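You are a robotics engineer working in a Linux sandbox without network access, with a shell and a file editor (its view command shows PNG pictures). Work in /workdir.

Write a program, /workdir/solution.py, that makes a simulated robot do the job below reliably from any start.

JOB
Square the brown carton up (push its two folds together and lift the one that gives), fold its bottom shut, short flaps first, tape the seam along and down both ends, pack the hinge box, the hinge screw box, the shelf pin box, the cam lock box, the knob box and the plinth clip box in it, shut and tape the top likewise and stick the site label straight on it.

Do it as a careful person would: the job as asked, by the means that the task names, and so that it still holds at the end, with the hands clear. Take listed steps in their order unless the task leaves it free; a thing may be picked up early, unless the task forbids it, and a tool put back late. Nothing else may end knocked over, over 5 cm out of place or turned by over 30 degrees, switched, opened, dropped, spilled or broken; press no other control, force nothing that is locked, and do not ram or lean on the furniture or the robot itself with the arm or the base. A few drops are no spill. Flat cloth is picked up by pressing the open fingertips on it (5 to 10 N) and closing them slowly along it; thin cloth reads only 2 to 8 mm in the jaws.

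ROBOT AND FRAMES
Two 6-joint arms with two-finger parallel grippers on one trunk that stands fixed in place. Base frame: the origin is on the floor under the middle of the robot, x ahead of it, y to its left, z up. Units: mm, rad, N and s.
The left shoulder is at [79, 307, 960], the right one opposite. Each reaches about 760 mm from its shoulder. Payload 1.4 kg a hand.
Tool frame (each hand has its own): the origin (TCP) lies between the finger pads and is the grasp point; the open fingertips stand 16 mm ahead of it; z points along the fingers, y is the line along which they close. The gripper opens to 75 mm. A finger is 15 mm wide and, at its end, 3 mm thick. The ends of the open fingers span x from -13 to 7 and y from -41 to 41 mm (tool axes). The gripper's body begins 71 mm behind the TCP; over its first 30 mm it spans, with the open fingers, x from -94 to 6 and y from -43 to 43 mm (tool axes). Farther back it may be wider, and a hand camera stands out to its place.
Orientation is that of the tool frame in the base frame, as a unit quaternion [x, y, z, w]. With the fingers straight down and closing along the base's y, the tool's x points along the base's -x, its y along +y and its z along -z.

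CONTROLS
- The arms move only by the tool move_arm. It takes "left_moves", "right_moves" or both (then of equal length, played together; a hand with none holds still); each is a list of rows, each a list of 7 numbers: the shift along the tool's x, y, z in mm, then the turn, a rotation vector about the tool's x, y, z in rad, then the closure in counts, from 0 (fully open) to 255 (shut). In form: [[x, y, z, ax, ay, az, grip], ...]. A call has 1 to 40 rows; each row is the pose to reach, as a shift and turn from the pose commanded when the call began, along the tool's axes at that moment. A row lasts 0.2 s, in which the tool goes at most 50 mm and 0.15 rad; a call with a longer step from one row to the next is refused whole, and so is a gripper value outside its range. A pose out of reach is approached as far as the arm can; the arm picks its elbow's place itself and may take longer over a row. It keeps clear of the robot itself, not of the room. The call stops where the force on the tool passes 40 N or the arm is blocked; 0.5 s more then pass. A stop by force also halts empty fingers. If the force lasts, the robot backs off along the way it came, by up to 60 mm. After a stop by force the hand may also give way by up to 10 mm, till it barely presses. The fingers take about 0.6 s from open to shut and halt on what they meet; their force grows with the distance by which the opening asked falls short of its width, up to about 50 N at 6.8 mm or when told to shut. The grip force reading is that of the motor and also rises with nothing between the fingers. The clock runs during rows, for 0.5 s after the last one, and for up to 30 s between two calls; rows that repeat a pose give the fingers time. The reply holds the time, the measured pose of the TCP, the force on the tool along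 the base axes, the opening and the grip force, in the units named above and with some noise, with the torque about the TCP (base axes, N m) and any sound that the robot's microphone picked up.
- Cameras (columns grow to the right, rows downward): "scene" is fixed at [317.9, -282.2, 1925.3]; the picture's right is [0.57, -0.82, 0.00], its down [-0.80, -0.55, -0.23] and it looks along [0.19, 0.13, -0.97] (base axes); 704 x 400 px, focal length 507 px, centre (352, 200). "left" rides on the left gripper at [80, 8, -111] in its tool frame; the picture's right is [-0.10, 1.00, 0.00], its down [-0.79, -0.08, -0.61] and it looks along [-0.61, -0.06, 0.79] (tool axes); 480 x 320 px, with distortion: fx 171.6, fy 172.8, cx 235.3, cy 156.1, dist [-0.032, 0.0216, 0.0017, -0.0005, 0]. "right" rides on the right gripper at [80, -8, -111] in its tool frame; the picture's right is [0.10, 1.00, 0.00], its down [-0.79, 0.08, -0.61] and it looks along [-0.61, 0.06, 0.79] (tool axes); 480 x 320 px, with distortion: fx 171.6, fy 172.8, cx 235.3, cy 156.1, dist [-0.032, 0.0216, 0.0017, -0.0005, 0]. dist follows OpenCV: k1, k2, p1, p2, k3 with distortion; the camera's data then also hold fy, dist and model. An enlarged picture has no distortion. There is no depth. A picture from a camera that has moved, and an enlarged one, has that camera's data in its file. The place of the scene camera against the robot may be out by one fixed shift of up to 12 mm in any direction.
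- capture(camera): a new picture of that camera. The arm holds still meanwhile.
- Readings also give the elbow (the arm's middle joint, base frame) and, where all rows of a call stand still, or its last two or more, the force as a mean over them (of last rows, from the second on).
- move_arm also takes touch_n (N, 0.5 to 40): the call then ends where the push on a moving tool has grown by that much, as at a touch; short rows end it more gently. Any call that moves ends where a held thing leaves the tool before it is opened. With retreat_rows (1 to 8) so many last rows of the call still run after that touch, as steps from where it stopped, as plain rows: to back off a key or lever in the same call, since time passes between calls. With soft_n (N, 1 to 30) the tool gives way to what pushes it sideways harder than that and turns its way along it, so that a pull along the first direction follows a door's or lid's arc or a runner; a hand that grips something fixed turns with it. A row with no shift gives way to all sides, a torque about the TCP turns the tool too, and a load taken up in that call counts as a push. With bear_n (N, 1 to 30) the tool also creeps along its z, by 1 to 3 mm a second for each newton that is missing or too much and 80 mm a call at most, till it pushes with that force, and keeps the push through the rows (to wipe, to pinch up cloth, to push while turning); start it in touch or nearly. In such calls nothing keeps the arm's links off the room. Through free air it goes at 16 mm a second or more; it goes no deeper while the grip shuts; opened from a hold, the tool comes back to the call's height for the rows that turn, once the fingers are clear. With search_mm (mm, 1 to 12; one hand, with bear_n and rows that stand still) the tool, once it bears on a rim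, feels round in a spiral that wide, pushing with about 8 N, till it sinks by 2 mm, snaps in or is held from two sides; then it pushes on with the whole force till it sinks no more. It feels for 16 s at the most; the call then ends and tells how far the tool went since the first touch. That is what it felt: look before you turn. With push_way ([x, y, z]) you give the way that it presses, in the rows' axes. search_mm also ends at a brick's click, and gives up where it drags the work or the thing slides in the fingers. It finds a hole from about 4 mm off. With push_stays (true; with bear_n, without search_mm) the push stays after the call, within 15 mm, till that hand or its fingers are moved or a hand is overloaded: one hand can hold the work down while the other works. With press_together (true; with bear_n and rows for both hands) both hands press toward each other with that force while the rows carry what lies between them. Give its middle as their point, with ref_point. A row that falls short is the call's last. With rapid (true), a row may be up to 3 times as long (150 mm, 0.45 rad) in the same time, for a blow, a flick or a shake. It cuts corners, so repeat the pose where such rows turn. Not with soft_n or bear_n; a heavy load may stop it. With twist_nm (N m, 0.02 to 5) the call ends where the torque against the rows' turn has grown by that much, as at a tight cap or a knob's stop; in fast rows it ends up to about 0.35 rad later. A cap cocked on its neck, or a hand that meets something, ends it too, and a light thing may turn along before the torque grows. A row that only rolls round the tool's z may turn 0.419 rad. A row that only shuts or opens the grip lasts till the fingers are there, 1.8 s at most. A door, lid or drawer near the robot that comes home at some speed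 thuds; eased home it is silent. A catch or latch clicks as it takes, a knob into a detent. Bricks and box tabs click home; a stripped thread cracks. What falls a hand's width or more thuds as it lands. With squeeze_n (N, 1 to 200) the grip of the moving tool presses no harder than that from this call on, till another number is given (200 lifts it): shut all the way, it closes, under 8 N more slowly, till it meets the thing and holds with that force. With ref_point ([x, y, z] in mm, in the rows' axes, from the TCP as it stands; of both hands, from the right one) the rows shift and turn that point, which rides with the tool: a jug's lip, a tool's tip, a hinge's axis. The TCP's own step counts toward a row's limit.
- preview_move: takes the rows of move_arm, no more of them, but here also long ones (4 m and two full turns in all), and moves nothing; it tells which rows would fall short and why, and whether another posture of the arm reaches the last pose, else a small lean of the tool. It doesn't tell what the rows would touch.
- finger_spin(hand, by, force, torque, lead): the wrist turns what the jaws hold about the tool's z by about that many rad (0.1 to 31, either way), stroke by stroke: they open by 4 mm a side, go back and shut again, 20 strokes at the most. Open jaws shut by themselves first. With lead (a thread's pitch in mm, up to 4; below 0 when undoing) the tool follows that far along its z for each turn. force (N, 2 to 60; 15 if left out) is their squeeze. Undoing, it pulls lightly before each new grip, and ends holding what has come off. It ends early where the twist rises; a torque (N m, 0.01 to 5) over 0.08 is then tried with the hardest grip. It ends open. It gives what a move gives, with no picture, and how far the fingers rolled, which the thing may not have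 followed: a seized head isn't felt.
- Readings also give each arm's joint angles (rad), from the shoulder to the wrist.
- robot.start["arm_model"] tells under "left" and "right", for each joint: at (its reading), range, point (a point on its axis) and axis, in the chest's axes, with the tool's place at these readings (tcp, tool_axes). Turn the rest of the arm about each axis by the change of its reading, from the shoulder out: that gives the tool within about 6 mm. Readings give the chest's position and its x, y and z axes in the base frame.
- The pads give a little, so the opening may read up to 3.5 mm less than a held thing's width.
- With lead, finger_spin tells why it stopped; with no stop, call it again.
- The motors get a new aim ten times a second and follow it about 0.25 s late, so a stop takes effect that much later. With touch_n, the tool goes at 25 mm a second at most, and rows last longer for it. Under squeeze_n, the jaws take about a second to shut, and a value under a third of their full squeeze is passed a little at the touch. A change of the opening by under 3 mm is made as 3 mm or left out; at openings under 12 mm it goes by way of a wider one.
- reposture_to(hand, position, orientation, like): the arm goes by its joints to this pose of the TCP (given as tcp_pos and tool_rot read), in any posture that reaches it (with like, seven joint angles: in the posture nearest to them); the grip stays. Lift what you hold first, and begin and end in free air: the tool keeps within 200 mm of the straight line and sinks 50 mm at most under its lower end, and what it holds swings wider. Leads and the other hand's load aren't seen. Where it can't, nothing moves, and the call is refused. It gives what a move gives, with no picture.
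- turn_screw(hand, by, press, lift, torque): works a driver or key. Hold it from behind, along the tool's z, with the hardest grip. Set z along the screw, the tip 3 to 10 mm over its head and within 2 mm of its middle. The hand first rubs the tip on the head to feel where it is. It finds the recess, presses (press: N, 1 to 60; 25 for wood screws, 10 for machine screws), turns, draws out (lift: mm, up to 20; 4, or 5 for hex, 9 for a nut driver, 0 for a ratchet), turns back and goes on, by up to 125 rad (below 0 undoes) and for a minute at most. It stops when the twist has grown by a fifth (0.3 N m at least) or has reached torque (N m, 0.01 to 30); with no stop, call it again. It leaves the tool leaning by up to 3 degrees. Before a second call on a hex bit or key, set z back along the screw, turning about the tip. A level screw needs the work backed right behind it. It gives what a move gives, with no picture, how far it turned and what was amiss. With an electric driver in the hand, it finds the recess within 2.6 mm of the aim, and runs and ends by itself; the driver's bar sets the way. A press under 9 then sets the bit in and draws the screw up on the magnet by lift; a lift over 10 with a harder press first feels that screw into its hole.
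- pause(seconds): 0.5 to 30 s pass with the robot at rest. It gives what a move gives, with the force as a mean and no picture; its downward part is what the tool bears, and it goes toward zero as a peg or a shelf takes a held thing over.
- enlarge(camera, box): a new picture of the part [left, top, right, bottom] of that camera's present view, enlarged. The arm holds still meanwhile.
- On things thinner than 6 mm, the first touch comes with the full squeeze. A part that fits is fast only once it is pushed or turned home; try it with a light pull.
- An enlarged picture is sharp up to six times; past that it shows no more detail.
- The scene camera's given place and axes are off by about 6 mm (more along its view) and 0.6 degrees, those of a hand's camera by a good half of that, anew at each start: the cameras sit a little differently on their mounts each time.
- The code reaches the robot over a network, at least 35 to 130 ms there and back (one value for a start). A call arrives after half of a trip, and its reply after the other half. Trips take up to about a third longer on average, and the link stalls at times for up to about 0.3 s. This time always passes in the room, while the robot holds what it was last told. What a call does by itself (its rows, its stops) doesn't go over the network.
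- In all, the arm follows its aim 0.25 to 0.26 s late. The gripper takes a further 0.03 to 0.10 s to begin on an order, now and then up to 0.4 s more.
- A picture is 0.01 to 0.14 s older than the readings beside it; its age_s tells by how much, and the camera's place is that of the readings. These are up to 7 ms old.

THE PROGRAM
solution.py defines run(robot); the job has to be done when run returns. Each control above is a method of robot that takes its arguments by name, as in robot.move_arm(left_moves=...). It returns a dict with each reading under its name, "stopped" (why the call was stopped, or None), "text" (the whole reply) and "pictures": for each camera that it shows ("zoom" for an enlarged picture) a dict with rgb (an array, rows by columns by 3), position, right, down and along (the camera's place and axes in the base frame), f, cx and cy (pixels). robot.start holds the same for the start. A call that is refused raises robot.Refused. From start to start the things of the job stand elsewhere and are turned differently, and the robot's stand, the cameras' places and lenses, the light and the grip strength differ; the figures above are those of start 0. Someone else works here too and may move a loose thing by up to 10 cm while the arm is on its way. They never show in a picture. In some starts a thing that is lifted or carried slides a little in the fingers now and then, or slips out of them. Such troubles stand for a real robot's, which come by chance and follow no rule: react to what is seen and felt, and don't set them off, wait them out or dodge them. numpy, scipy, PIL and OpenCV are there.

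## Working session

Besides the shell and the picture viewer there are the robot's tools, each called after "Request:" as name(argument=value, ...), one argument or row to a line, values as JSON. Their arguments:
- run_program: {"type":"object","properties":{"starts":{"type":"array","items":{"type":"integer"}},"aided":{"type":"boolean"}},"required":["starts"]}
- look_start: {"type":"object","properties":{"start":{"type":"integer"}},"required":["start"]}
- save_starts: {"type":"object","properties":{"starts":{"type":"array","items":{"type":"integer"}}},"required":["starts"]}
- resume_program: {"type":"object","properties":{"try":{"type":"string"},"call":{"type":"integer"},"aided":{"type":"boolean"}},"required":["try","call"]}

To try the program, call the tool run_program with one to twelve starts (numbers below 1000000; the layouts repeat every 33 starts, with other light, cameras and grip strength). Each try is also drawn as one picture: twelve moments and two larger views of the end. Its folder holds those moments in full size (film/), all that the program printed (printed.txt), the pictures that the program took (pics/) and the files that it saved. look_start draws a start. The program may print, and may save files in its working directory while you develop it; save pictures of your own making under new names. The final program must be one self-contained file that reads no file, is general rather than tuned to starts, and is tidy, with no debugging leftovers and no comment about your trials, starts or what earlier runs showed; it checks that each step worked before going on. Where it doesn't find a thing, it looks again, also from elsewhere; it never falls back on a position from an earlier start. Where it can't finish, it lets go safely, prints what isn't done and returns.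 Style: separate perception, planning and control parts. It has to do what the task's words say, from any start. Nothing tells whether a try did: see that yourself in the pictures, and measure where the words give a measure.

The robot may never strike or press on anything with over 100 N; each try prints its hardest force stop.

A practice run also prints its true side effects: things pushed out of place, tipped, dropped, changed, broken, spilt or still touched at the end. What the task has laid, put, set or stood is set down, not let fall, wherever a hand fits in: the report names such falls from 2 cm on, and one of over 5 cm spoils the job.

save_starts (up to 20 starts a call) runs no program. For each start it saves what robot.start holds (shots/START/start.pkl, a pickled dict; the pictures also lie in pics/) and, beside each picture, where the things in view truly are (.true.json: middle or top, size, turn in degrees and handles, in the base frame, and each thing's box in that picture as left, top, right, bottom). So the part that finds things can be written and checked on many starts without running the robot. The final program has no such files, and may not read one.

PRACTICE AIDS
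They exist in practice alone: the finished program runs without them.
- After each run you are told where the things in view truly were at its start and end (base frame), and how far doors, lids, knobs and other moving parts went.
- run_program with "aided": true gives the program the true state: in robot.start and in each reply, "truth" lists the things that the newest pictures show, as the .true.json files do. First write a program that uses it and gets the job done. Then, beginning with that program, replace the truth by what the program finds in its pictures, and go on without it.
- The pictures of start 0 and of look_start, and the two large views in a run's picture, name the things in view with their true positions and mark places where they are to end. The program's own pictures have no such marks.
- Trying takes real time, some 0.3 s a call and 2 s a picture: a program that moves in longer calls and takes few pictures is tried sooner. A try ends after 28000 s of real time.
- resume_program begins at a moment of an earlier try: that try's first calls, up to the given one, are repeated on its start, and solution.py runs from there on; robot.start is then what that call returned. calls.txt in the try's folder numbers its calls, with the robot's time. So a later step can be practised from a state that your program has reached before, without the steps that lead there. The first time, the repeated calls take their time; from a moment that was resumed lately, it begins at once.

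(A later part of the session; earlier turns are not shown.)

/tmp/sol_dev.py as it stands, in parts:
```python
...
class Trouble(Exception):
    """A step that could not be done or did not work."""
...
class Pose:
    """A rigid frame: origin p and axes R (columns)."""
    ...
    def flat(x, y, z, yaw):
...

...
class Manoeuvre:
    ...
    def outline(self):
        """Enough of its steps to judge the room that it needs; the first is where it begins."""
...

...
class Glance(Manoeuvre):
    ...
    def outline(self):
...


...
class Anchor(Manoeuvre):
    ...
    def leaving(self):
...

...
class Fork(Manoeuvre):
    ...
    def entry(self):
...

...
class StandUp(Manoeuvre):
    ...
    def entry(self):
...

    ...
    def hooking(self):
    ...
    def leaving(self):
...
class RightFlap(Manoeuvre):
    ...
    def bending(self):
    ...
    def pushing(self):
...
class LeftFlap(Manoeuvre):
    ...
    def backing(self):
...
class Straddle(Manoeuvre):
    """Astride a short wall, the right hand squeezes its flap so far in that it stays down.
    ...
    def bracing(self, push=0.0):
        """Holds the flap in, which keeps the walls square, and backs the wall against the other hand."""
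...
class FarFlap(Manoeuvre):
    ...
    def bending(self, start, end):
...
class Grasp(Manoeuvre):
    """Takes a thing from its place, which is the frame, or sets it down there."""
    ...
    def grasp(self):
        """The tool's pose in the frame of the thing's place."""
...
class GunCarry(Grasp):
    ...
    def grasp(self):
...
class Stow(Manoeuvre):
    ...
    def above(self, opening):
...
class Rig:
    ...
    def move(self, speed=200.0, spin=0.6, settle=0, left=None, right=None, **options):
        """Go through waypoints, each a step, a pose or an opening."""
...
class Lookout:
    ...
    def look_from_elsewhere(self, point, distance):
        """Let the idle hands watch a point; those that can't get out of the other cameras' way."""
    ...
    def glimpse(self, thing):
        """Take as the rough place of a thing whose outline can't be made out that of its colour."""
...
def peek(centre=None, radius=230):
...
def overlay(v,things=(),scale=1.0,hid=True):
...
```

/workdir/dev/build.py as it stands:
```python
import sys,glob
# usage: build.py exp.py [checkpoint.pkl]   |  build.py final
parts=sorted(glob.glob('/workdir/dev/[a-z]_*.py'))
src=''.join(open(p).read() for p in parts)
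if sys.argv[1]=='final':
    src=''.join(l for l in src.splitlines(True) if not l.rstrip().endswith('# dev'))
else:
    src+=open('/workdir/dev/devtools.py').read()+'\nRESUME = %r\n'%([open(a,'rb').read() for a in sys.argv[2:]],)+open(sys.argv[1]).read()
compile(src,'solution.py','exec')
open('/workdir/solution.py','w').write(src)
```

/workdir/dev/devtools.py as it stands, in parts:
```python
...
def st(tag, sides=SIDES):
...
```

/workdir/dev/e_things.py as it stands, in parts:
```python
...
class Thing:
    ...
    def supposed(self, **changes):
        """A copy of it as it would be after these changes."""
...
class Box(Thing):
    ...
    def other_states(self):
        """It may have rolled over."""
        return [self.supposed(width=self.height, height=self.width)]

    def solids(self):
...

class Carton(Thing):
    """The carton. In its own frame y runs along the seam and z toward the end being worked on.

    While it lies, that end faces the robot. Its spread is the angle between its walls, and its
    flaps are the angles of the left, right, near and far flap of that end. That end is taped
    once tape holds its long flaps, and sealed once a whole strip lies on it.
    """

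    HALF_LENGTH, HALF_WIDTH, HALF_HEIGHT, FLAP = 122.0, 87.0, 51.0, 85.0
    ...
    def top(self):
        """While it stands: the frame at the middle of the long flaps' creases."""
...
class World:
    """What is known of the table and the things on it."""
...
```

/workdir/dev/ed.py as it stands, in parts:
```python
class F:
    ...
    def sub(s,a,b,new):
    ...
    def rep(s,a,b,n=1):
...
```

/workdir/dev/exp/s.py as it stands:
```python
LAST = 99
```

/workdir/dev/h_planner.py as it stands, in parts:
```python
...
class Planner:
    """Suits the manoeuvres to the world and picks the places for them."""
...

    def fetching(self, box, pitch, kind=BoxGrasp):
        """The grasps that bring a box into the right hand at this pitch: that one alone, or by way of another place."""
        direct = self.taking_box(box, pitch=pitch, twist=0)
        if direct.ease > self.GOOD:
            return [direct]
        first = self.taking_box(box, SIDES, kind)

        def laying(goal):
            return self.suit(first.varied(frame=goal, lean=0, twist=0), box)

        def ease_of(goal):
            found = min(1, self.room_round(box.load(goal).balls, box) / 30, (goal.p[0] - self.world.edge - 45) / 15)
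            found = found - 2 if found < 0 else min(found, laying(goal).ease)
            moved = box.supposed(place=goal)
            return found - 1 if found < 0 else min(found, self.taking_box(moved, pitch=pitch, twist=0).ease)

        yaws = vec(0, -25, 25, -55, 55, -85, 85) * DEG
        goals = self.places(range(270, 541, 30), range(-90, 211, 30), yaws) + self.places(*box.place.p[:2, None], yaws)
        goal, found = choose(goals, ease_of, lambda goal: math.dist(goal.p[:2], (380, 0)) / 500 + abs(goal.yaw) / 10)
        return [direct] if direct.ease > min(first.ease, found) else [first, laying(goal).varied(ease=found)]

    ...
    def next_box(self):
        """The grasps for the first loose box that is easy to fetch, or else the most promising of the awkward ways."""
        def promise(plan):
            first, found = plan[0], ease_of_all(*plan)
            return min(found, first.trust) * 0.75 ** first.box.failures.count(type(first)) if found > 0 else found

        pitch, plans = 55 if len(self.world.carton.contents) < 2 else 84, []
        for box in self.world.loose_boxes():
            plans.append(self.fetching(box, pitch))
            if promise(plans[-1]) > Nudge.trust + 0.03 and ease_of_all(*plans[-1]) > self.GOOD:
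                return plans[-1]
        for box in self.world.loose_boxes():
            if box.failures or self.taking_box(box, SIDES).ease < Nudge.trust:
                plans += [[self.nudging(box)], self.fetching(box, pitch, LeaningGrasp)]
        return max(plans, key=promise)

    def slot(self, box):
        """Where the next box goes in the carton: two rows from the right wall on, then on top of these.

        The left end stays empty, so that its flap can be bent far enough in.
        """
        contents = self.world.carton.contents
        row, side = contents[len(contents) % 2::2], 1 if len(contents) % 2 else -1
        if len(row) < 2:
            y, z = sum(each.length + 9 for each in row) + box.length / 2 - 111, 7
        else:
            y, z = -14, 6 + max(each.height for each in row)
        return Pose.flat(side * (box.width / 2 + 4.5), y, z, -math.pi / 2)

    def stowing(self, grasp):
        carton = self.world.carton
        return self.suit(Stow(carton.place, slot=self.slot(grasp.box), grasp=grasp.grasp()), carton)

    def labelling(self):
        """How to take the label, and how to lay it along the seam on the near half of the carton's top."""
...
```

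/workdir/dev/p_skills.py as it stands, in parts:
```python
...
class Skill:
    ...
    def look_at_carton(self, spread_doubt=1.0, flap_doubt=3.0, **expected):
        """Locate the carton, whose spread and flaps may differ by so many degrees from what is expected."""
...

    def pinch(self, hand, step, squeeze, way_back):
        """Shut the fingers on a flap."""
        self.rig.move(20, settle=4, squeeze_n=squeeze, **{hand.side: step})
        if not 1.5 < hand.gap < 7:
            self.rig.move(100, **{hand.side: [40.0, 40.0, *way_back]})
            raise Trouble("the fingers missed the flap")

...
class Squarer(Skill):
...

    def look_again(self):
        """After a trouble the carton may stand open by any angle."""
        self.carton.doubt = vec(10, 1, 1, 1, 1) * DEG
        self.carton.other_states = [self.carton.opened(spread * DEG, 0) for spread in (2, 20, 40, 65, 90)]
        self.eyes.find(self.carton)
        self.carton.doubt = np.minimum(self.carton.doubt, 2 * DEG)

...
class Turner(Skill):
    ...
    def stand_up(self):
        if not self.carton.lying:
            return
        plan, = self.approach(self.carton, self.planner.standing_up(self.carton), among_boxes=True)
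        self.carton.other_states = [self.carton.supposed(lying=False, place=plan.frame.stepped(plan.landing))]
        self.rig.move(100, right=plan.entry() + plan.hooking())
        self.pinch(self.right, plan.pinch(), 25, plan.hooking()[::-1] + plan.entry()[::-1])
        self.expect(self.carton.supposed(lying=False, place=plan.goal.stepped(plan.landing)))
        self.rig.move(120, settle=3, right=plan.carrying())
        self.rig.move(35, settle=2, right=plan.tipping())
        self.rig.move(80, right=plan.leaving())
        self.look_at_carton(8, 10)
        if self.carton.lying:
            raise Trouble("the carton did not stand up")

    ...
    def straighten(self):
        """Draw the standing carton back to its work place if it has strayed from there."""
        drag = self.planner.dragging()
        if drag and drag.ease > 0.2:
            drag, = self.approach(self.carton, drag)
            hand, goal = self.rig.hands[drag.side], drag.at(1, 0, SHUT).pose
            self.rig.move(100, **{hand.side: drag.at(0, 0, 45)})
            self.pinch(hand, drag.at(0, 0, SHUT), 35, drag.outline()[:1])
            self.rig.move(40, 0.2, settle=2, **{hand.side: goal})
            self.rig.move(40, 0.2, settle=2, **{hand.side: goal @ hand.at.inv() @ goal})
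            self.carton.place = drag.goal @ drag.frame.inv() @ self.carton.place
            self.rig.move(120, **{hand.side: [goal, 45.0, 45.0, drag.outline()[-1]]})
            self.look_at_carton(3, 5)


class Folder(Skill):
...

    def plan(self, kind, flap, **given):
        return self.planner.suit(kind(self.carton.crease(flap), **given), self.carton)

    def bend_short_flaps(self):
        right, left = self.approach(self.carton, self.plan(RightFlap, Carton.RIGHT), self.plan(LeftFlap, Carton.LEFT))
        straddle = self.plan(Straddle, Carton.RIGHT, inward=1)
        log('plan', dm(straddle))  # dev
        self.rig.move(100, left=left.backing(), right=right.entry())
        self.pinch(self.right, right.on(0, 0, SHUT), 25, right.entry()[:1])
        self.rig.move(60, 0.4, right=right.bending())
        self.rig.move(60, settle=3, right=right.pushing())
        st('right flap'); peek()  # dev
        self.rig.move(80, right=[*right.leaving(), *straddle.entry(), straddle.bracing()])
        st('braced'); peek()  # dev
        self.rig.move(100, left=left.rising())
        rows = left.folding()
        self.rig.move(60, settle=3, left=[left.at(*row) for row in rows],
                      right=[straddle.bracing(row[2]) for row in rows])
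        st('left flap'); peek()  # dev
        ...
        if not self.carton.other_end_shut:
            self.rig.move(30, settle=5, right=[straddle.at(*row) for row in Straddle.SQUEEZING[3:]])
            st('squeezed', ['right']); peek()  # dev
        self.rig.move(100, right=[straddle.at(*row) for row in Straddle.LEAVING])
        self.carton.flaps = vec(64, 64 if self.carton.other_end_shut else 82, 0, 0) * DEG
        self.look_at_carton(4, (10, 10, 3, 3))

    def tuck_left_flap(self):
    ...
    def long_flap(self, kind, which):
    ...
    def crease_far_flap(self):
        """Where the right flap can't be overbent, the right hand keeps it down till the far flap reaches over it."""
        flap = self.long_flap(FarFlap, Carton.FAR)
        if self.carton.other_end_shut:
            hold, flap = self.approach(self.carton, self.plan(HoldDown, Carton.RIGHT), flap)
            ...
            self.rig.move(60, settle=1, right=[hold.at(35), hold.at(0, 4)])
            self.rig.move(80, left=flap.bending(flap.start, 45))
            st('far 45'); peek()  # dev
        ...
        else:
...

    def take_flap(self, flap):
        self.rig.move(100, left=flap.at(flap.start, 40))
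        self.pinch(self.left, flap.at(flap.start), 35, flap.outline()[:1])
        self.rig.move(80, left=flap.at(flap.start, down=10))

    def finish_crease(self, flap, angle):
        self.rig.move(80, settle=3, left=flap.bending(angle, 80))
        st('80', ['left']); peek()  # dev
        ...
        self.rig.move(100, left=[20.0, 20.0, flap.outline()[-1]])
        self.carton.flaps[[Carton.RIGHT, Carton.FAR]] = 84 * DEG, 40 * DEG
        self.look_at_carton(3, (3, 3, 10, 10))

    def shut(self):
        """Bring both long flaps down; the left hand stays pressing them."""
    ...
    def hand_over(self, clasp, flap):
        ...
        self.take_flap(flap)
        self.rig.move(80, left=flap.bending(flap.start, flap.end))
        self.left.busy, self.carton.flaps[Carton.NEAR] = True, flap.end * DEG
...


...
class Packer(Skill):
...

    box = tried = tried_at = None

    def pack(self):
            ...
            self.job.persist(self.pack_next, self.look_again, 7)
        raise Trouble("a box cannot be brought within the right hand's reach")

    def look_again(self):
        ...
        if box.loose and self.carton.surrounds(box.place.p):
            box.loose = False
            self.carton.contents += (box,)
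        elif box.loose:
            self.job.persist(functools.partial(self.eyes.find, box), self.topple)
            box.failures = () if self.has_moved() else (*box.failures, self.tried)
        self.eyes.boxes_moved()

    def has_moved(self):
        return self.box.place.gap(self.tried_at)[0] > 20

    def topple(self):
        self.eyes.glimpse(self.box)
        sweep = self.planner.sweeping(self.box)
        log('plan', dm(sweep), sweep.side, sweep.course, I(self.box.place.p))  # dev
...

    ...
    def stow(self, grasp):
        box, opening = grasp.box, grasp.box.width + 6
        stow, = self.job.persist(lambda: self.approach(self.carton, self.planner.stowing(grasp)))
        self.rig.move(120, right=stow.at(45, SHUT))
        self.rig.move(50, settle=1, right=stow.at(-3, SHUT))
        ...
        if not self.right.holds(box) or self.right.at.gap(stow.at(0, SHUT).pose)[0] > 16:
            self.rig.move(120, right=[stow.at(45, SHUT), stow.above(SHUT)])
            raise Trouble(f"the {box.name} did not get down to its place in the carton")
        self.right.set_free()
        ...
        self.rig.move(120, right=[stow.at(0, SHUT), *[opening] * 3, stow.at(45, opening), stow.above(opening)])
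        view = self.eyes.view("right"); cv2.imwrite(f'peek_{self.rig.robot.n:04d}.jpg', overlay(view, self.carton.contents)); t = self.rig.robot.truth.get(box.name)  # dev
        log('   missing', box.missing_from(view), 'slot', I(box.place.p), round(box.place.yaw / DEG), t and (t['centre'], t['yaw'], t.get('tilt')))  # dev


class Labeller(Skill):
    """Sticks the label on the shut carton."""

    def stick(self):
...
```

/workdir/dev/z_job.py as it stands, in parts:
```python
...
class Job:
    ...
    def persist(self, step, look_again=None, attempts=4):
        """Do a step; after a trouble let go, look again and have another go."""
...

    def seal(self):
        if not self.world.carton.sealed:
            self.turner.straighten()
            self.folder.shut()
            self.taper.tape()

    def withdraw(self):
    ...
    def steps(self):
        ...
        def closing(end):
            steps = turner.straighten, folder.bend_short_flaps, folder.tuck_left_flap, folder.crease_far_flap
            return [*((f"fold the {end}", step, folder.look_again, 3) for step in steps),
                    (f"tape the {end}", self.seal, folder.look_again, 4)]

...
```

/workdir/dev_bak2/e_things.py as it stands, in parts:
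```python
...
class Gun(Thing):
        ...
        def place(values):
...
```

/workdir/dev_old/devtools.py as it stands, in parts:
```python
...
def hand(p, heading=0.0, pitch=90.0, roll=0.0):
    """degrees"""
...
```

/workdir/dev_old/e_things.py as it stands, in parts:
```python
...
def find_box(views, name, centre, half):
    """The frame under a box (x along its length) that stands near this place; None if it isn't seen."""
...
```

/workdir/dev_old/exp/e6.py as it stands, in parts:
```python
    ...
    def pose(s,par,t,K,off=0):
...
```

```bash
cd /workdir/dev; cat > /tmp/e1.py <<'E'
exec(open('/workdir/dev/ed.py').read())
with F('p_skills.py') as f:
    f.rep('''    def pinch(self, hand, step, squeeze, way_back):
        """Shut the fingers on a flap."""''','''    def pinch(self, hand, step, way_back, squeeze=Grasp.squeeze):
        """Shut the fingers on a flap; a stiff one that is bent forces a light grip open."""''')
    f.rep('self.pinch(self.right, plan.pinch(), 25, plan.hooking()[::-1] + plan.entry()[::-1])','self.pinch(self.right, plan.pinch(), plan.hooking()[::-1] + plan.entry()[::-1], 25)')
    f.rep('drag.at(0, 0, SHUT), 35, drag.outline()[:1])','drag.at(0, 0, SHUT), drag.outline()[:1])')
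    f.rep('flap.at(flap.start), 35, flap.outline()[:1])','flap.at(flap.start), flap.outline()[:1])')
    f.sub('''    def look_again(self):
        """After a trouble, long flaps''','''    def plan(self, kind''','''    BENT, TUCKING_SQUEEZE = 25, 32

    def look_again(self):
        """After a trouble, long flaps that nothing holds have sprung back, and any flap may be partly bent."""
        self.eyes.look_from_elsewhere(self.carton.top().p, 400)
        if self.carton.taped:
            return self.look_at_carton()
        held = self.carton.flaps / DEG
        sprung = held - vec(0, 0, 37, 37) * (held > 62)
        rests = [(angle, *[bent] * int(angle < self.BENT)) for angle, bent in zip(sprung, (64, 64, 38, 38))]
        self.tell_apart([*itertools.product(*rests), held], 6, (20, 20, 12, 12))

    def tell_apart(self, cases, spread_doubt, flap_doubt):
        """Locate the carton, whose flaps stand at about the angles of one of these cases, the likeliest first."""
        doubt = np.append(spread_doubt, flap_doubt) * DEG
        likeliest, *others = (self.carton.supposed(flaps=vec(*angles) * DEG, doubt=doubt) for angles in cases)
        self.look_at_carton(spread_doubt, flap_doubt, flaps=likeliest.flaps, other_states=others)

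    def see_bent(self, wanted, flap_doubt):
        """See that some flaps have stayed at about the wanted angles, and none of them upright."""
        angles = [(wanted.get(flap, angle), *[angle] * (flap in wanted and not self.is_bent(flap)))
                  for flap, angle in enumerate(self.carton.flaps / DEG)]
        self.tell_apart(itertools.product(*angles), 4, flap_doubt)
        if not all(map(self.is_bent, wanted)):
            raise Trouble("a flap did not stay bent")

    def is_bent(self, flap):
        return self.carton.flaps[flap] > self.BENT * DEG

''')
    f.rep('''    def bend_short_flaps(self):
''','''    def bend_short_flaps(self):
        if self.is_bent(Carton.RIGHT) and self.is_bent(Carton.LEFT):
            return
''')
    f.sub('''        self.rig.move(100, left=left.backing(), right=right.entry())''','''        st('braced')''','''        if self.is_bent(Carton.RIGHT):
            self.rig.move(80, right=[*straddle.entry(), straddle.bracing()])
        else:
            self.rig.move(100, left=left.backing(), right=right.entry())
            self.pinch(self.right, right.on(0, 0, SHUT), right.entry()[:1])
            self.bend(self.right, right.bending(), 60, 0.4)
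            self.rig.move(60, settle=3, squeeze_n=self.TUCKING_SQUEEZE, right=right.pushing())
            st('right flap'); peek()  # dev
            self.rig.move(80, right=[*right.leaving(), *straddle.entry(), straddle.bracing()])
''')
    f.rep('''        self.carton.flaps = vec(64, 64 if self.carton.other_end_shut else 82, 0, 0) * DEG
        self.look_at_carton(4, (10, 10, 3, 3))
''','''        self.see_bent({Carton.LEFT: 64, Carton.RIGHT: 64 if self.carton.other_end_shut else 82}, (10, 10, 3, 3))

    def bend(self, hand, path, *pace):
        """Lead a pinched flap along a path."""
        self.rig.move(*pace, **{hand.side: path})
        st('bent', [hand.side])  # dev
        if hand.gap > 9:
            raise Trouble("the flap has twisted out of the grip")
''')
    f.rep('''        self.rig.move(30, settle=5, right=[straddle.at(*row) for row in Straddle.SQUEEZING[3:]])
        st('squeezed', ['right']); peek()  # dev
        self.rig.move(100, right=[straddle.at(*row) for row in Straddle.LEAVING])
        self.carton.flaps[Carton.LEFT] = 82 * DEG
        self.look_at_carton(4, (10, 3, 3, 3))
''','''        self.tuck(straddle)
        self.rig.move(100, right=[straddle.at(*row) for row in Straddle.LEAVING])
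        self.see_bent({Carton.LEFT: 82}, (10, 3, 3, 3))

    def tuck(self, straddle):
        path = [straddle.at(*row) for row in Straddle.SQUEEZING[3:]]
        self.rig.move(30, settle=5, squeeze_n=self.TUCKING_SQUEEZE, right=path)
        st('squeezed', ['right']); peek()  # dev
''')
    f.rep('''            self.rig.move(30, settle=5, right=[straddle.at(*row) for row in Straddle.SQUEEZING[3:]])
            st('squeezed', ['right']); peek()  # dev
''','''            self.tuck(straddle)
''')
    f.rep('self.rig.move(60, settle=3, squeeze_n=self.TUCKING_SQUEEZE, right=right.pushing())','self.rig.move(60, settle=3, right=right.pushing())')
    f.rep('''        flap = self.long_flap(FarFlap, Carton.FAR)
''','''        if self.is_bent(Carton.FAR):
            return
        flap = self.long_flap(FarFlap, Carton.FAR)
''')
    f.rep('self.rig.move(80, left=flap.bending(flap.start, 45))','self.bend(self.left, flap.bending(flap.start, 45), 80)')
    f.rep('self.rig.move(80, settle=3, left=flap.bending(angle, 80))','self.bend(self.left, flap.bending(angle, 80), 80, settle=3)')
    f.rep('self.rig.move(80, left=flap.bending(flap.start, flap.end))','self.bend(self.left, flap.bending(flap.start, flap.end), 80)')
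    f.rep('''    def bend(self, hand, path, *pace):''','''    def bend(self, hand, path, speed, **pace):''')
    f.rep('''        self.rig.move(*pace, **{hand.side: path})''','''        self.rig.move(speed, **pace, **{hand.side: path})''')
    f.rep('right.bending(), 60, 0.4)','right.bending(), 60, spin=0.4)')
    f.rep('''        self.carton.flaps[[Carton.RIGHT, Carton.FAR]] = 84 * DEG, 40 * DEG
        self.look_at_carton(3, (3, 3, 10, 10))
''','''        self.see_bent({Carton.RIGHT: 84, Carton.FAR: 40}, (3, 3, 10, 10))
''')
    # packing
    f.rep('''raise Trouble("a box cannot be brought within the right hand's reach")''','''raise Trouble("a box cannot be got into the carton")''')
    f.rep('''            box.loose = False
            self.carton.contents += (box,)
        elif box.loose:
            self.job.persist(functools.partial(self.eyes.find, box), self.topple)
''','''            box.loose = False
        elif box.loose:
            self.find_box()
            for _ in range(2):
                if box.height > box.length:
                    self.job.persist(self.topple, self.find_box)
                    self.find_box()
''')
    f.rep('''    def topple(self):
        self.eyes.glimpse(self.box)
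''','''    def find_box(self):
        def stir():
            self.eyes.glimpse(self.box)
            self.topple()

        self.job.persist(functools.partial(self.eyes.find, self.box), stir)

    def topple(self):
''')
    f.rep('''        box, opening = grasp.box, grasp.box.width + 6
''','''        box, opening = grasp.box, grasp.box.width + 6
        box.failures = ()
''')
    f.rep('''            self.rig.move(120, right=[stow.at(45, SHUT), stow.above(SHUT)])
''','''            self.note_blocked(stow)
            self.rig.move(120, right=[stow.at(45, SHUT), stow.above(SHUT)])
''')
    f.rep('''        self.carton.contents += (box,)
        self.rig.move(120, right=[stow.at(0, SHUT), *[opening] * 3, stow.at(45, opening), stow.above(opening)])
''','''        self.carton.contents += (Filling(*stow.slot.p + EZ * (box.height - 1), box.length),)
        self.rig.move(120, right=[stow.at(0, SHUT), *[opening] * 3, stow.at(45, opening), stow.above(opening)])
''')
    f.rep('overlay(view, self.carton.contents)','overlay(view, [b for b in self.world.boxes if not b.loose])')
    f.rep('''

class Labeller(Skill):''','''
    def note_blocked(self, stow):
        """A slot that is found blocked twice running counts as filled up to where the box stopped."""
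        if self.blocked and self.blocked.gap(stow.slot)[0] < 20:
            stopped_short = self.right.at.p[2] - stow.at(0, SHUT).pose.p[2]
            self.carton.contents += (Filling(*stow.slot.p + EZ * stopped_short, self.box.length),)
        self.blocked = stow.slot


class Labeller(Skill):''')
    f.rep('box = tried = tried_at = None','box = tried = tried_at = blocked = None')
with F('h_planner.py') as f:
    f.rep('''    def fetching(self, box, pitch, kind=BoxGrasp):
        """The grasps that bring a box into the right hand at this pitch: that one alone, or by way of another place."""
''','''    def fetching(self, box, kind=BoxGrasp):
        """The grasps that bring a box into the right hand as its slot needs it: one, or by way of another place."""
        pitch = 55 if self.slot(box).p[1] < -45 else 84
''')
    f.rep('''        pitch, plans = 55 if len(self.world.carton.contents) < 2 else 84, []
''','''        plans = []
''')
    f.rep('self.fetching(box, pitch))','self.fetching(box))')
    f.rep('self.fetching(box, pitch, LeaningGrasp)','self.fetching(box, LeaningGrasp)')
    f.sub('''    def slot(self, box):''','''    def stowing(self''','''    def slot(self, box):
        """Where a box goes in the carton: in two rows from the right wall on, then on top of these.

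        The left end is used only if need be, since its flap has to be bent far in.
        """
        half, slots = box.length / 2, []
        for side in (-1, 1):
            row = [each for each in self.world.carton.contents if each.x * side > 0]
            for y in (half - 111, -14, *(each.y + each.length / 2 + 9 + half for each in row), 111 - half):
                under = [each for each in row if abs(each.y - y) < each.length / 2 + half + 3]
                z = max((each.top for each in under), default=7)
                steady = not under or any(abs(each.y - y) < each.length / 2 and each.top > z - 16 for each in under)
                rank = (y + half > 111 or z + box.height > 95, y + half > 56, not steady,
                        (1, abs(y + 14)) if under else (0, y > -45, len(row), y == -14))
                slots.append((rank, Pose.flat(side * (box.width / 2 + 4.5), y, z, -math.pi / 2)))
        return min(slots, key=lambda slot: slot[0])[1]

''')
with F('e_things.py') as f:
    f.rep('''        """It may have rolled over."""
        return [self.supposed(width=self.height, height=self.width)]
''','''        """It may have rolled over, and after a fall it may stand on its end."""
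        short, middle, long = sorted((self.length, self.width, self.height))
        sizes = [(long, middle, short), (long, short, middle), *[(middle, short, long)] * self.fallen]
        return [self.supposed(length=length, width=width, height=height)
                for length, width, height in sizes if height != self.height]
''')
    f.rep('''class Carton(''','''# A part of the carton's inside that is taken, in the carton's frame: its middle, its top and its length along y.
Filling = collections.namedtuple("Filling", "x y top length")


class Carton(''')
with F('z_job.py') as f:
    f.rep('''            self.turner.straighten()
            self.folder.shut()
''','''            self.turner.straighten()
            self.folder.crease_far_flap()
            self.folder.shut()
''')
    f.rep('''    def seal(self):''','''    def set_carton_right(self):
        self.folder.look_again()
        self.persist(self.turner.straighten, self.folder.look_again, 2)

    def seal(self):''')
    f.rep('''            steps = turner.straighten, folder.bend_short_flaps, folder.tuck_left_flap, folder.crease_far_flap
            return [*((f"fold the {end}", step, folder.look_again, 3) for step in steps),''','''            folds = folder.bend_short_flaps, folder.tuck_left_flap, folder.crease_far_flap
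            return [(f"fold the {end}", turner.straighten, folder.look_again, 3),
                    *((f"fold the {end}", fold, self.set_carton_right, 4) for fold in folds),''')
E
python3 /tmp/e1.py; python3 build.py exp/s.py; grep -n "fallen" [a-z]_*.py | cut -c1-140; cat > /tmp/t.py <<'E'
import sys; sys.path.insert(0,'/workdir')
from solution import *
import random
def trial(order,mods={},pre=()):
    w=World(); P=Planner({},w); w.carton.contents=tuple(pre); out=[]
    for k in order:
        b=w.boxes[k]
        if mods.get(k)=='side': b.width,b.height=b.height,b.width
        if mods.get(k)=='end': b.length,b.width,b.height=b.width,b.height,b.length
        s=P.slot(b); w.carton.contents+=(Filling(*s.p+EZ*(b.height-1),b.length),); out.append('%d:(%d,%d,%d..%d)'%(k,*s.p,s.p[2]+b.height))
    print(mods,*out)
trial(range(6)); trial([2,4,0,3,5,1]); trial([4,0,2,1,3,5])
trial(range(6),{3:'end'}); trial(range(6),{0:'end'}); trial(range(6),{5:'end'}); trial(range(6),{0:'side'}); trial(range(6),{3:'side',5:'side'}); trial(range(6),{0:'side',4:'side'})
E
python3 /tmp/t.py
```

```text
e_things.py:16:    loose, fallen, taken_from, other_states = True, False, None, ()
e_things.py:44:        self.loose, self.fallen, self.place = True, True, place
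e_things.py:108:        sizes = [(long, middle, short), (long, short, middle), *[(middle, short, long)] * self.fallen]
p_skills.py:452:        self.gun.fallen = False
p_skills.py:455:        if self.gun.fallen:
p_skills.py:558:        """The box that was being handled may have fallen into the carton, onto its end or against another."""
{} 0:(-30,-72,7..43) 1:(27,-76,7..39) 2:(-25,7,7..35) 3:(29,5,7..41) 4:(-27,-14,42..80) 5:(26,-14,40..74)
{} 2:(-25,-80,7..35) 4:(27,-73,7..45) 0:(-30,-1,7..43) 3:(29,11,7..41) 5:(-26,-14,42..76) 1:(27,-14,44..76)
{} 4:(-27,-73,7..45) 0:(30,-72,7..43) 2:(-25,5,7..35) 1:(27,11,7..39) 3:(-29,-14,44..78) 5:(26,-14,42..76)
{3: 'end'} 0:(-30,-72,7..43) 1:(27,-76,7..39) 2:(-25,7,7..35) 3:(21,-7,7..81) 4:(-27,-14,42..80) 5:(26,-77,38..72)
{0: 'end'} 0:(-22,-85,7..85) 1:(27,-76,7..39) 2:(-25,-19,7..35) 3:(29,5,7..41) 4:(-27,-14,34..72) 5:(26,-14,40..74)
{5: 'end'} 0:(-30,-72,7..43) 1:(27,-76,7..39) 2:(-25,7,7..35) 3:(29,5,7..41) 4:(-27,-14,42..80) 5:(21,73,7..75)
{0: 'side'} 0:(-22,-72,7..59) 1:(27,-76,7..39) 2:(-25,7,7..35) 3:(29,5,7..41) 4:(27,-14,40..78) 5:(-26,10,34..68)
{3: 'side', 5: 'side'} 0:(-30,-72,7..43) 1:(27,-76,7..39) 2:(-25,7,7..35) 3:(21,5,7..57) 4:(-27,-14,42..80) 5:(21,-77,38..82)
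{0: 'side', 4: 'side'} 0:(-22,-72,7..59) 1:(27,-76,7..39) 2:(-25,7,7..35) 3:(29,5,7..41) 4:(23,-14,40..86) 5:(-26,10,34..68)
```

Request:
run_program(
  starts=[95,104,105,94],
  aided=true,
)

```text
start 95: the program ran to its end; ended at 1098 s after 733 calls; force stops 0; side effects: none; picture: runs/121_start95/film.png
truly, at the start (base frame, mm): brown carton middle [378.0, -272.0, 742.0], turned -59.0 degrees; hinge box middle [264.0, 32.0, 758.0], turned 173.0 degrees; brown carton inside top [340.0, -295.0, 828.0], turned -59.0 degrees; hinge screw box middle [269.0, 162.0, 756.0], turned 112.0 degrees; shelf pin box middle [407.0, 1.0, 754.0], turned -12.0 degrees; cam lock box middle [378.0, 155.0, 757.0], turned -76.0 degrees; knob box middle [301.0, -55.0, 759.0], turned -80.0 degrees; plinth clip box middle [494.0, 138.0, 757.0], turned 133.0 degrees; site label middle [561.0, 8.0, 815.0], turned -104.0 degrees; brown carton left bottom flap middle [283.0, -288.0, 749.0], turned to 0.0 degrees (shut 90.0, open 0.0); brown carton left wall middle [360.0, -242.0, 749.0], turned to 2.0 degrees (shut 90.0, open 0.0); brown carton front bottom flap middle [298.0, -320.0, 742.0], turned to 0.0 degrees (shut 90.0, open 0.0); brown carton left top flap middle [437.0, -196.0, 749.0], turned to 0.0 degrees (shut 90.0, open 0.0); brown carton front top flap middle [459.0, -224.0, 742.0], turned to 0.0 degrees (shut 90.0, open 0.0); brown carton back bottom flap middle [385.0, -466.0, 752.0], turned to 0.0 degrees (shut 90.0, open 0.0); brown carton back wall middle [465.0, -418.0, 752.0], turned to 178.0 degrees (shut 90.0, open 0.0)
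truly, at the end (base frame, mm): brown carton middle [555.0, -288.0, 792.0], turned -68.0 degrees; hinge box middle [471.0, -396.0, 765.0], turned 22.0 degrees; hinge screw box middle [535.0, -383.0, 763.0], turned 21.0 degrees; shelf pin box middle [444.0, -328.0, 759.0], turned -155.0 degrees; cam lock box middle [499.0, -310.0, 762.0], turned -155.0 degrees; knob box middle [449.0, -340.0, 799.0], turned -159.0 degrees; plinth clip box middle [504.0, -327.0, 797.0], turned 24.0 degrees; site label middle [445.0, -339.0, 845.0], turned -157.0 degrees
truly, parts that move: brown carton left bottom flap turns from 90 (shut) to 0 (open) degrees: 0 at the start, 0 to 162.7 on the way, 89.7 at the end; brown carton left wall turns from 90 (shut) to 0 (open) degrees: 2 at the start, 2 to 135 on the way, 89.4 at the end; brown carton front bottom flap turns from 90 (shut) to 0 (open) degrees: 0 at the start, -1.9 to 90.3 on the way, 90 at the end; brown carton left top flap turns from 90 (shut) to 0 (open) degrees: 0 at the start, -1.5 to 162.4 on the way, 89.9 at the end; brown carton front top flap turns from 90 (shut) to 0 (open) degrees: 0 at the start, -1.6 to 90.3 on the way, 90.2 at the end; brown carton back bottom flap turns from 90 (shut) to 0 (open) degrees: 0 at the start, -4.1 to 90.3 on the way, 90 at the end; brown carton back wall turns from 90 (shut) to 0 (open) degrees: 178 at the start, 45 to 178 on the way, 90.6 at the end; brown carton back top flap turns from 90 (shut) to 0 (open) degrees: 0 at the start, -0.4 to 90.3 on the way, 90.2 at the end
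Trying again, since left hand out of reach, approached as far as the arm can: row 8 (row 8: the arm would meet the robot's body; short by 9.0 mm and 0.017 rad).
Trying again, since left hand out of reach, approached as far as the arm can: row 8 (row 8: the arm would meet the robot's body; short by 3.0 mm and 0.0 rad).
Trying again, since left hand out of reach, approached as far as the arm can: row 8 (row 8: the arm would meet the robot's body; short by 11.0 mm and 0.035 rad).
Trying again, since left hand out of reach, approached as far as the arm can: row 8 (row 8: the arm would meet the robot's body; short by 8.0 mm and 0.017 rad).
Trying again, since left hand out of reach, approached as far as the arm can: row 8 (row 8: the arm would meet the robot's body; short by 3.0 mm and 0.0 rad).
Trying again, since left hand out of reach, approached as far as the arm can: row 8 (row 8: the arm would meet the robot's body; short by 3.0 mm and 0.0 rad).
The carton is packed, taped and labelled.

start 104: the program ran to its end; ended at 979 s after 640 calls; force stops 0; side effects: none; picture: runs/121_start104/film.png
truly, at the start (base frame, mm): brown carton middle [491.0, -179.0, 742.0], turned -87.0 degrees; hinge box middle [349.0, 276.0, 758.0], turned 18.0 degrees; brown carton inside top [446.0, -181.0, 828.0], turned -87.0 degrees; hinge screw box middle [313.0, 66.0, 756.0], turned 134.0 degrees; shelf pin box middle [443.0, 217.0, 754.0], turned -127.0 degrees; cam lock box middle [551.0, 259.0, 757.0], turned -156.0 degrees; knob box middle [423.0, 130.0, 759.0], turned -94.0 degrees; plinth clip box middle [450.0, 45.0, 757.0], turned 151.0 degrees; site label middle [556.0, 46.0, 815.0], turned -104.0 degrees; brown carton left bottom flap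 middle [399.0, -149.0, 749.0], turned to 0.0 degrees (shut 90.0, open 0.0); brown carton front bottom flap middle [397.0, -184.0, 742.0], turned to 0.0 degrees (shut 90.0, open 0.0); brown carton left wall middle [489.0, -144.0, 749.0], turned to 2.0 degrees (shut 90.0, open 0.0); brown carton back bottom flap middle [406.0, -354.0, 752.0], turned to 0.0 degrees (shut 90.0, open 0.0); brown carton left top flap middle [579.0, -139.0, 749.0], turned to 0.0 degrees (shut 90.0, open 0.0); brown carton back wall middle [500.0, -349.0, 752.0], turned to 178.0 degrees (shut 90.0, open 0.0); brown carton front top flap middle [585.0, -174.0, 742.0], turned to 0.0 degrees (shut 90.0, open 0.0)
truly, at the end (base frame, mm): brown carton middle [581.0, -276.0, 792.0], turned -65.0 degrees; hinge box middle [503.0, -390.0, 765.0], turned -154.0 degrees; hinge screw box middle [566.0, -369.0, 763.0], turned 27.0 degrees; shelf pin box middle [477.0, -321.0, 759.0], turned -153.0 degrees; knob box middle [478.0, -332.0, 799.0], turned -155.0 degrees; plinth clip box middle [533.0, -317.0, 797.0], turned -154.0 degrees; site label middle [472.0, -329.0, 845.0], turned -155.0 degrees
truly, parts that move: brown carton left bottom flap turns from 90 (shut) to 0 (open) degrees: 0 at the start, 0 to 162.5 on the way, 89.7 at the end; brown carton front bottom flap turns from 90 (shut) to 0 (open) degrees: 0 at the start, -1.2 to 90.3 on the way, 90 at the end; brown carton left wall turns from 90 (shut) to 0 (open) degrees: 2 at the start, 2 to 135 on the way, 89.5 at the end; brown carton back bottom flap turns from 90 (shut) to 0 (open) degrees: 0 at the start, -4.2 to 90.3 on the way, 90 at the end; brown carton left top flap turns from 90 (shut) to 0 (open) degrees: 0 at the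 start, -1.5 to 161.7 on the way, 89.9 at the end; brown carton back wall turns from 90 (shut) to 0 (open) degrees: 178 at the start, 45 to 178 on the way, 90.5 at the end; brown carton front top flap turns from 90 (shut) to 0 (open) degrees: 0 at the start, -1.6 to 90.3 on the way, 90.2 at the end; brown carton back top flap turns from 90 (shut) to 0 (open) degrees: 0 at the start, 0 to 90.3 on the way, 90.2 at the end
Trying again, since the hinge box is not where it was.
The carton is packed, taped and labelled.

start 105: the program ran to its end; ended at 1059 s after 652 calls; force stops 0; side effects: none; picture: runs/121_start105/film.png
truly, at the start (base frame, mm): brown carton middle [459.0, -214.0, 742.0], turned -100.0 degrees; hinge box middle [340.0, 280.0, 758.0], turned -74.0 degrees; brown carton inside top [415.0, -207.0, 828.0], turned -100.0 degrees; hinge screw box middle [466.0, 150.0, 756.0], turned -168.0 degrees; shelf pin box middle [394.0, 94.0, 754.0], turned 2.0 degrees; cam lock box middle [480.0, 8.0, 757.0], turned 107.0 degrees; knob box middle [643.0, 168.0, 759.0], turned 159.0 degrees; plinth clip box middle [318.0, 107.0, 757.0], turned 102.0 degrees; site label middle [610.0, 3.0, 815.0], turned -55.0 degrees; brown carton left bottom flap middle [376.0, -164.0, 749.0], turned to 0.0 degrees (shut 90.0, open 0.0); brown carton front bottom flap middle [366.0, -198.0, 742.0], turned to 0.0 degrees (shut 90.0, open 0.0); brown carton left wall middle [465.0, -179.0, 749.0], turned to 2.0 degrees (shut 90.0, open 0.0); brown carton back bottom flap middle [338.0, -366.0, 752.0], turned to 0.0 degrees (shut 90.0, open 0.0); brown carton left top flap middle [553.0, -195.0, 749.0], turned to 0.0 degrees (shut 90.0, open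 0.0); brown carton front top flap middle [551.0, -230.0, 742.0], turned to 0.0 degrees (shut 90.0, open 0.0); brown carton back wall middle [430.0, -382.0, 752.0], turned to 178.0 degrees (shut 90.0, open 0.0)
truly, at the end (base frame, mm): brown carton middle [543.0, -287.0, 792.0], turned -67.0 degrees; hinge box middle [462.0, -396.0, 765.0], turned -157.0 degrees; brown carton inside top [463.0, -321.0, 748.0], turned -67.0 degrees; hinge screw box middle [526.0, -377.0, 763.0], turned -157.0 degrees; shelf pin box middle [436.0, -327.0, 757.0], turned -156.0 degrees; cam lock box middle [490.0, -309.0, 762.0], turned 23.0 degrees; knob box middle [495.0, -325.0, 799.0], turned 24.0 degrees; plinth clip box middle [439.0, -336.0, 795.0], turned 23.0 degrees; site label middle [434.0, -338.0, 845.0], turned -157.0 degrees; brown carton back wall middle [383.0, -354.0, 792.0], turned to 90.1 degrees (shut 90.0, open 0.0)
truly, parts that move: brown carton left bottom flap turns from 90 (shut) to 0 (open) degrees: 0 at the start, 0 to 163.6 on the way, 89.7 at the end; brown carton front bottom flap turns from 90 (shut) to 0 (open) degrees: 0 at the start, -1.1 to 90.3 on the way, 90 at the end; brown carton left wall turns from 90 (shut) to 0 (open) degrees: 2 at the start, 2 to 135 on the way, 89.9 at the end; brown carton back bottom flap turns from 90 (shut) to 0 (open) degrees: 0 at the start, -4.5 to 90.3 on the way, 90 at the end; brown carton left top flap turns from 90 (shut) to 0 (open) degrees: 0 at the start, -1.9 to 161.2 on the way, 89.9 at the end; brown carton front top flap turns from 90 (shut) to 0 (open) degrees: 0 at the start, -2.9 to 90.3 on the way, 90.2 at the end; brown carton back wall turns from 90 (shut) to 0 (open) degrees: 178 at the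 start, 45 to 178 on the way, 90.1 at the end; brown carton back top flap turns from 90 (shut) to 0 (open) degrees: 0 at the start, 0 to 90.3 on the way, 90.2 at the end
Trying again, since the cam lock box did not get down to its place in the carton.
The carton is packed, taped and labelled.

start 94: the program ran to its end; ended at 1013 s after 646 calls; force stops 0; side effects: none; picture: runs/121_start94/film.png
truly, at the start (base frame, mm): brown carton middle [395.0, -220.0, 742.0], turned -90.0 degrees; hinge box middle [290.0, 158.0, 758.0], turned -22.0 degrees; brown carton inside top [350.0, -220.0, 828.0], turned -90.0 degrees; hinge screw box middle [227.0, 48.0, 756.0], turned -4.0 degrees; shelf pin box middle [282.0, -38.0, 754.0], turned -89.0 degrees; cam lock box middle [382.0, 217.0, 757.0], turned 86.0 degrees; knob box middle [392.0, 41.0, 759.0], turned -92.0 degrees; plinth clip box middle [371.0, -59.0, 757.0], turned 106.0 degrees; site label middle [515.0, 25.0, 815.0], turned -90.0 degrees; brown carton left wall middle [395.0, -185.0, 749.0], turned to 2.0 degrees (shut 90.0, open 0.0); brown carton front bottom flap middle [301.0, -220.0, 742.0], turned to 0.0 degrees (shut 90.0, open 0.0); brown carton left bottom flap middle [305.0, -185.0, 749.0], turned to 0.0 degrees (shut 90.0, open 0.0); brown carton back wall middle [395.0, -390.0, 752.0], turned to 178.0 degrees (shut 90.0, open 0.0); brown carton back bottom flap middle [301.0, -390.0, 752.0], turned to 0.0 degrees (shut 90.0, open 0.0); brown carton front top flap middle [489.0, -220.0, 742.0], turned to 0.0 degrees (shut 90.0, open 0.0); brown carton left top flap middle [485.0, -185.0, 749.0], turned to 0.0 degrees (shut 90.0, open 0.0)
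truly, at the end (base frame, mm): brown carton middle [566.0, -305.0, 792.0], turned -67.0 degrees; hinge box middle [483.0, -414.0, 765.0], turned -157.0 degrees; brown carton inside top [486.0, -338.0, 748.0], turned -67.0 degrees; hinge screw box middle [547.0, -398.0, 763.0], turned -157.0 degrees; shelf pin box middle [452.0, -349.0, 757.0], turned -156.0 degrees; cam lock box middle [519.0, -323.0, 762.0], turned 24.0 degrees; knob box middle [459.0, -354.0, 797.0], turned -158.0 degrees; plinth clip box middle [518.0, -345.0, 797.0], turned 23.0 degrees; site label middle [453.0, -358.0, 845.0], turned -157.0 degrees
truly, parts that move: brown carton left wall turns from 90 (shut) to 0 (open) degrees: 2 at the start, 2 to 135 on the way, 89.4 at the end; brown carton front bottom flap turns from 90 (shut) to 0 (open) degrees: 0 at the start, -1.1 to 90.3 on the way, 90 at the end; brown carton left bottom flap turns from 90 (shut) to 0 (open) degrees: 0 at the start, 0 to 163 on the way, 89.7 at the end; brown carton back wall turns from 90 (shut) to 0 (open) degrees: 178 at the start, 45 to 178 on the way, 90.6 at the end; brown carton back bottom flap turns from 90 (shut) to 0 (open) degrees: 0 at the start, -4.4 to 90.3 on the way, 90 at the end; brown carton front top flap turns from 90 (shut) to 0 (open) degrees: 0 at the start, -1.6 to 90.3 on the way, 90.2 at the end; brown carton left top flap turns from 90 (shut) to 0 (open) degrees: 0 at the start, -1.7 to 161 on the way, 89.9 at the end; brown carton back top flap turns from 90 (shut) to 0 (open) degrees: 0 at the start, 0 to 90.3 on the way, 90.2 at the end
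The carton is packed, taped and labelled.
```

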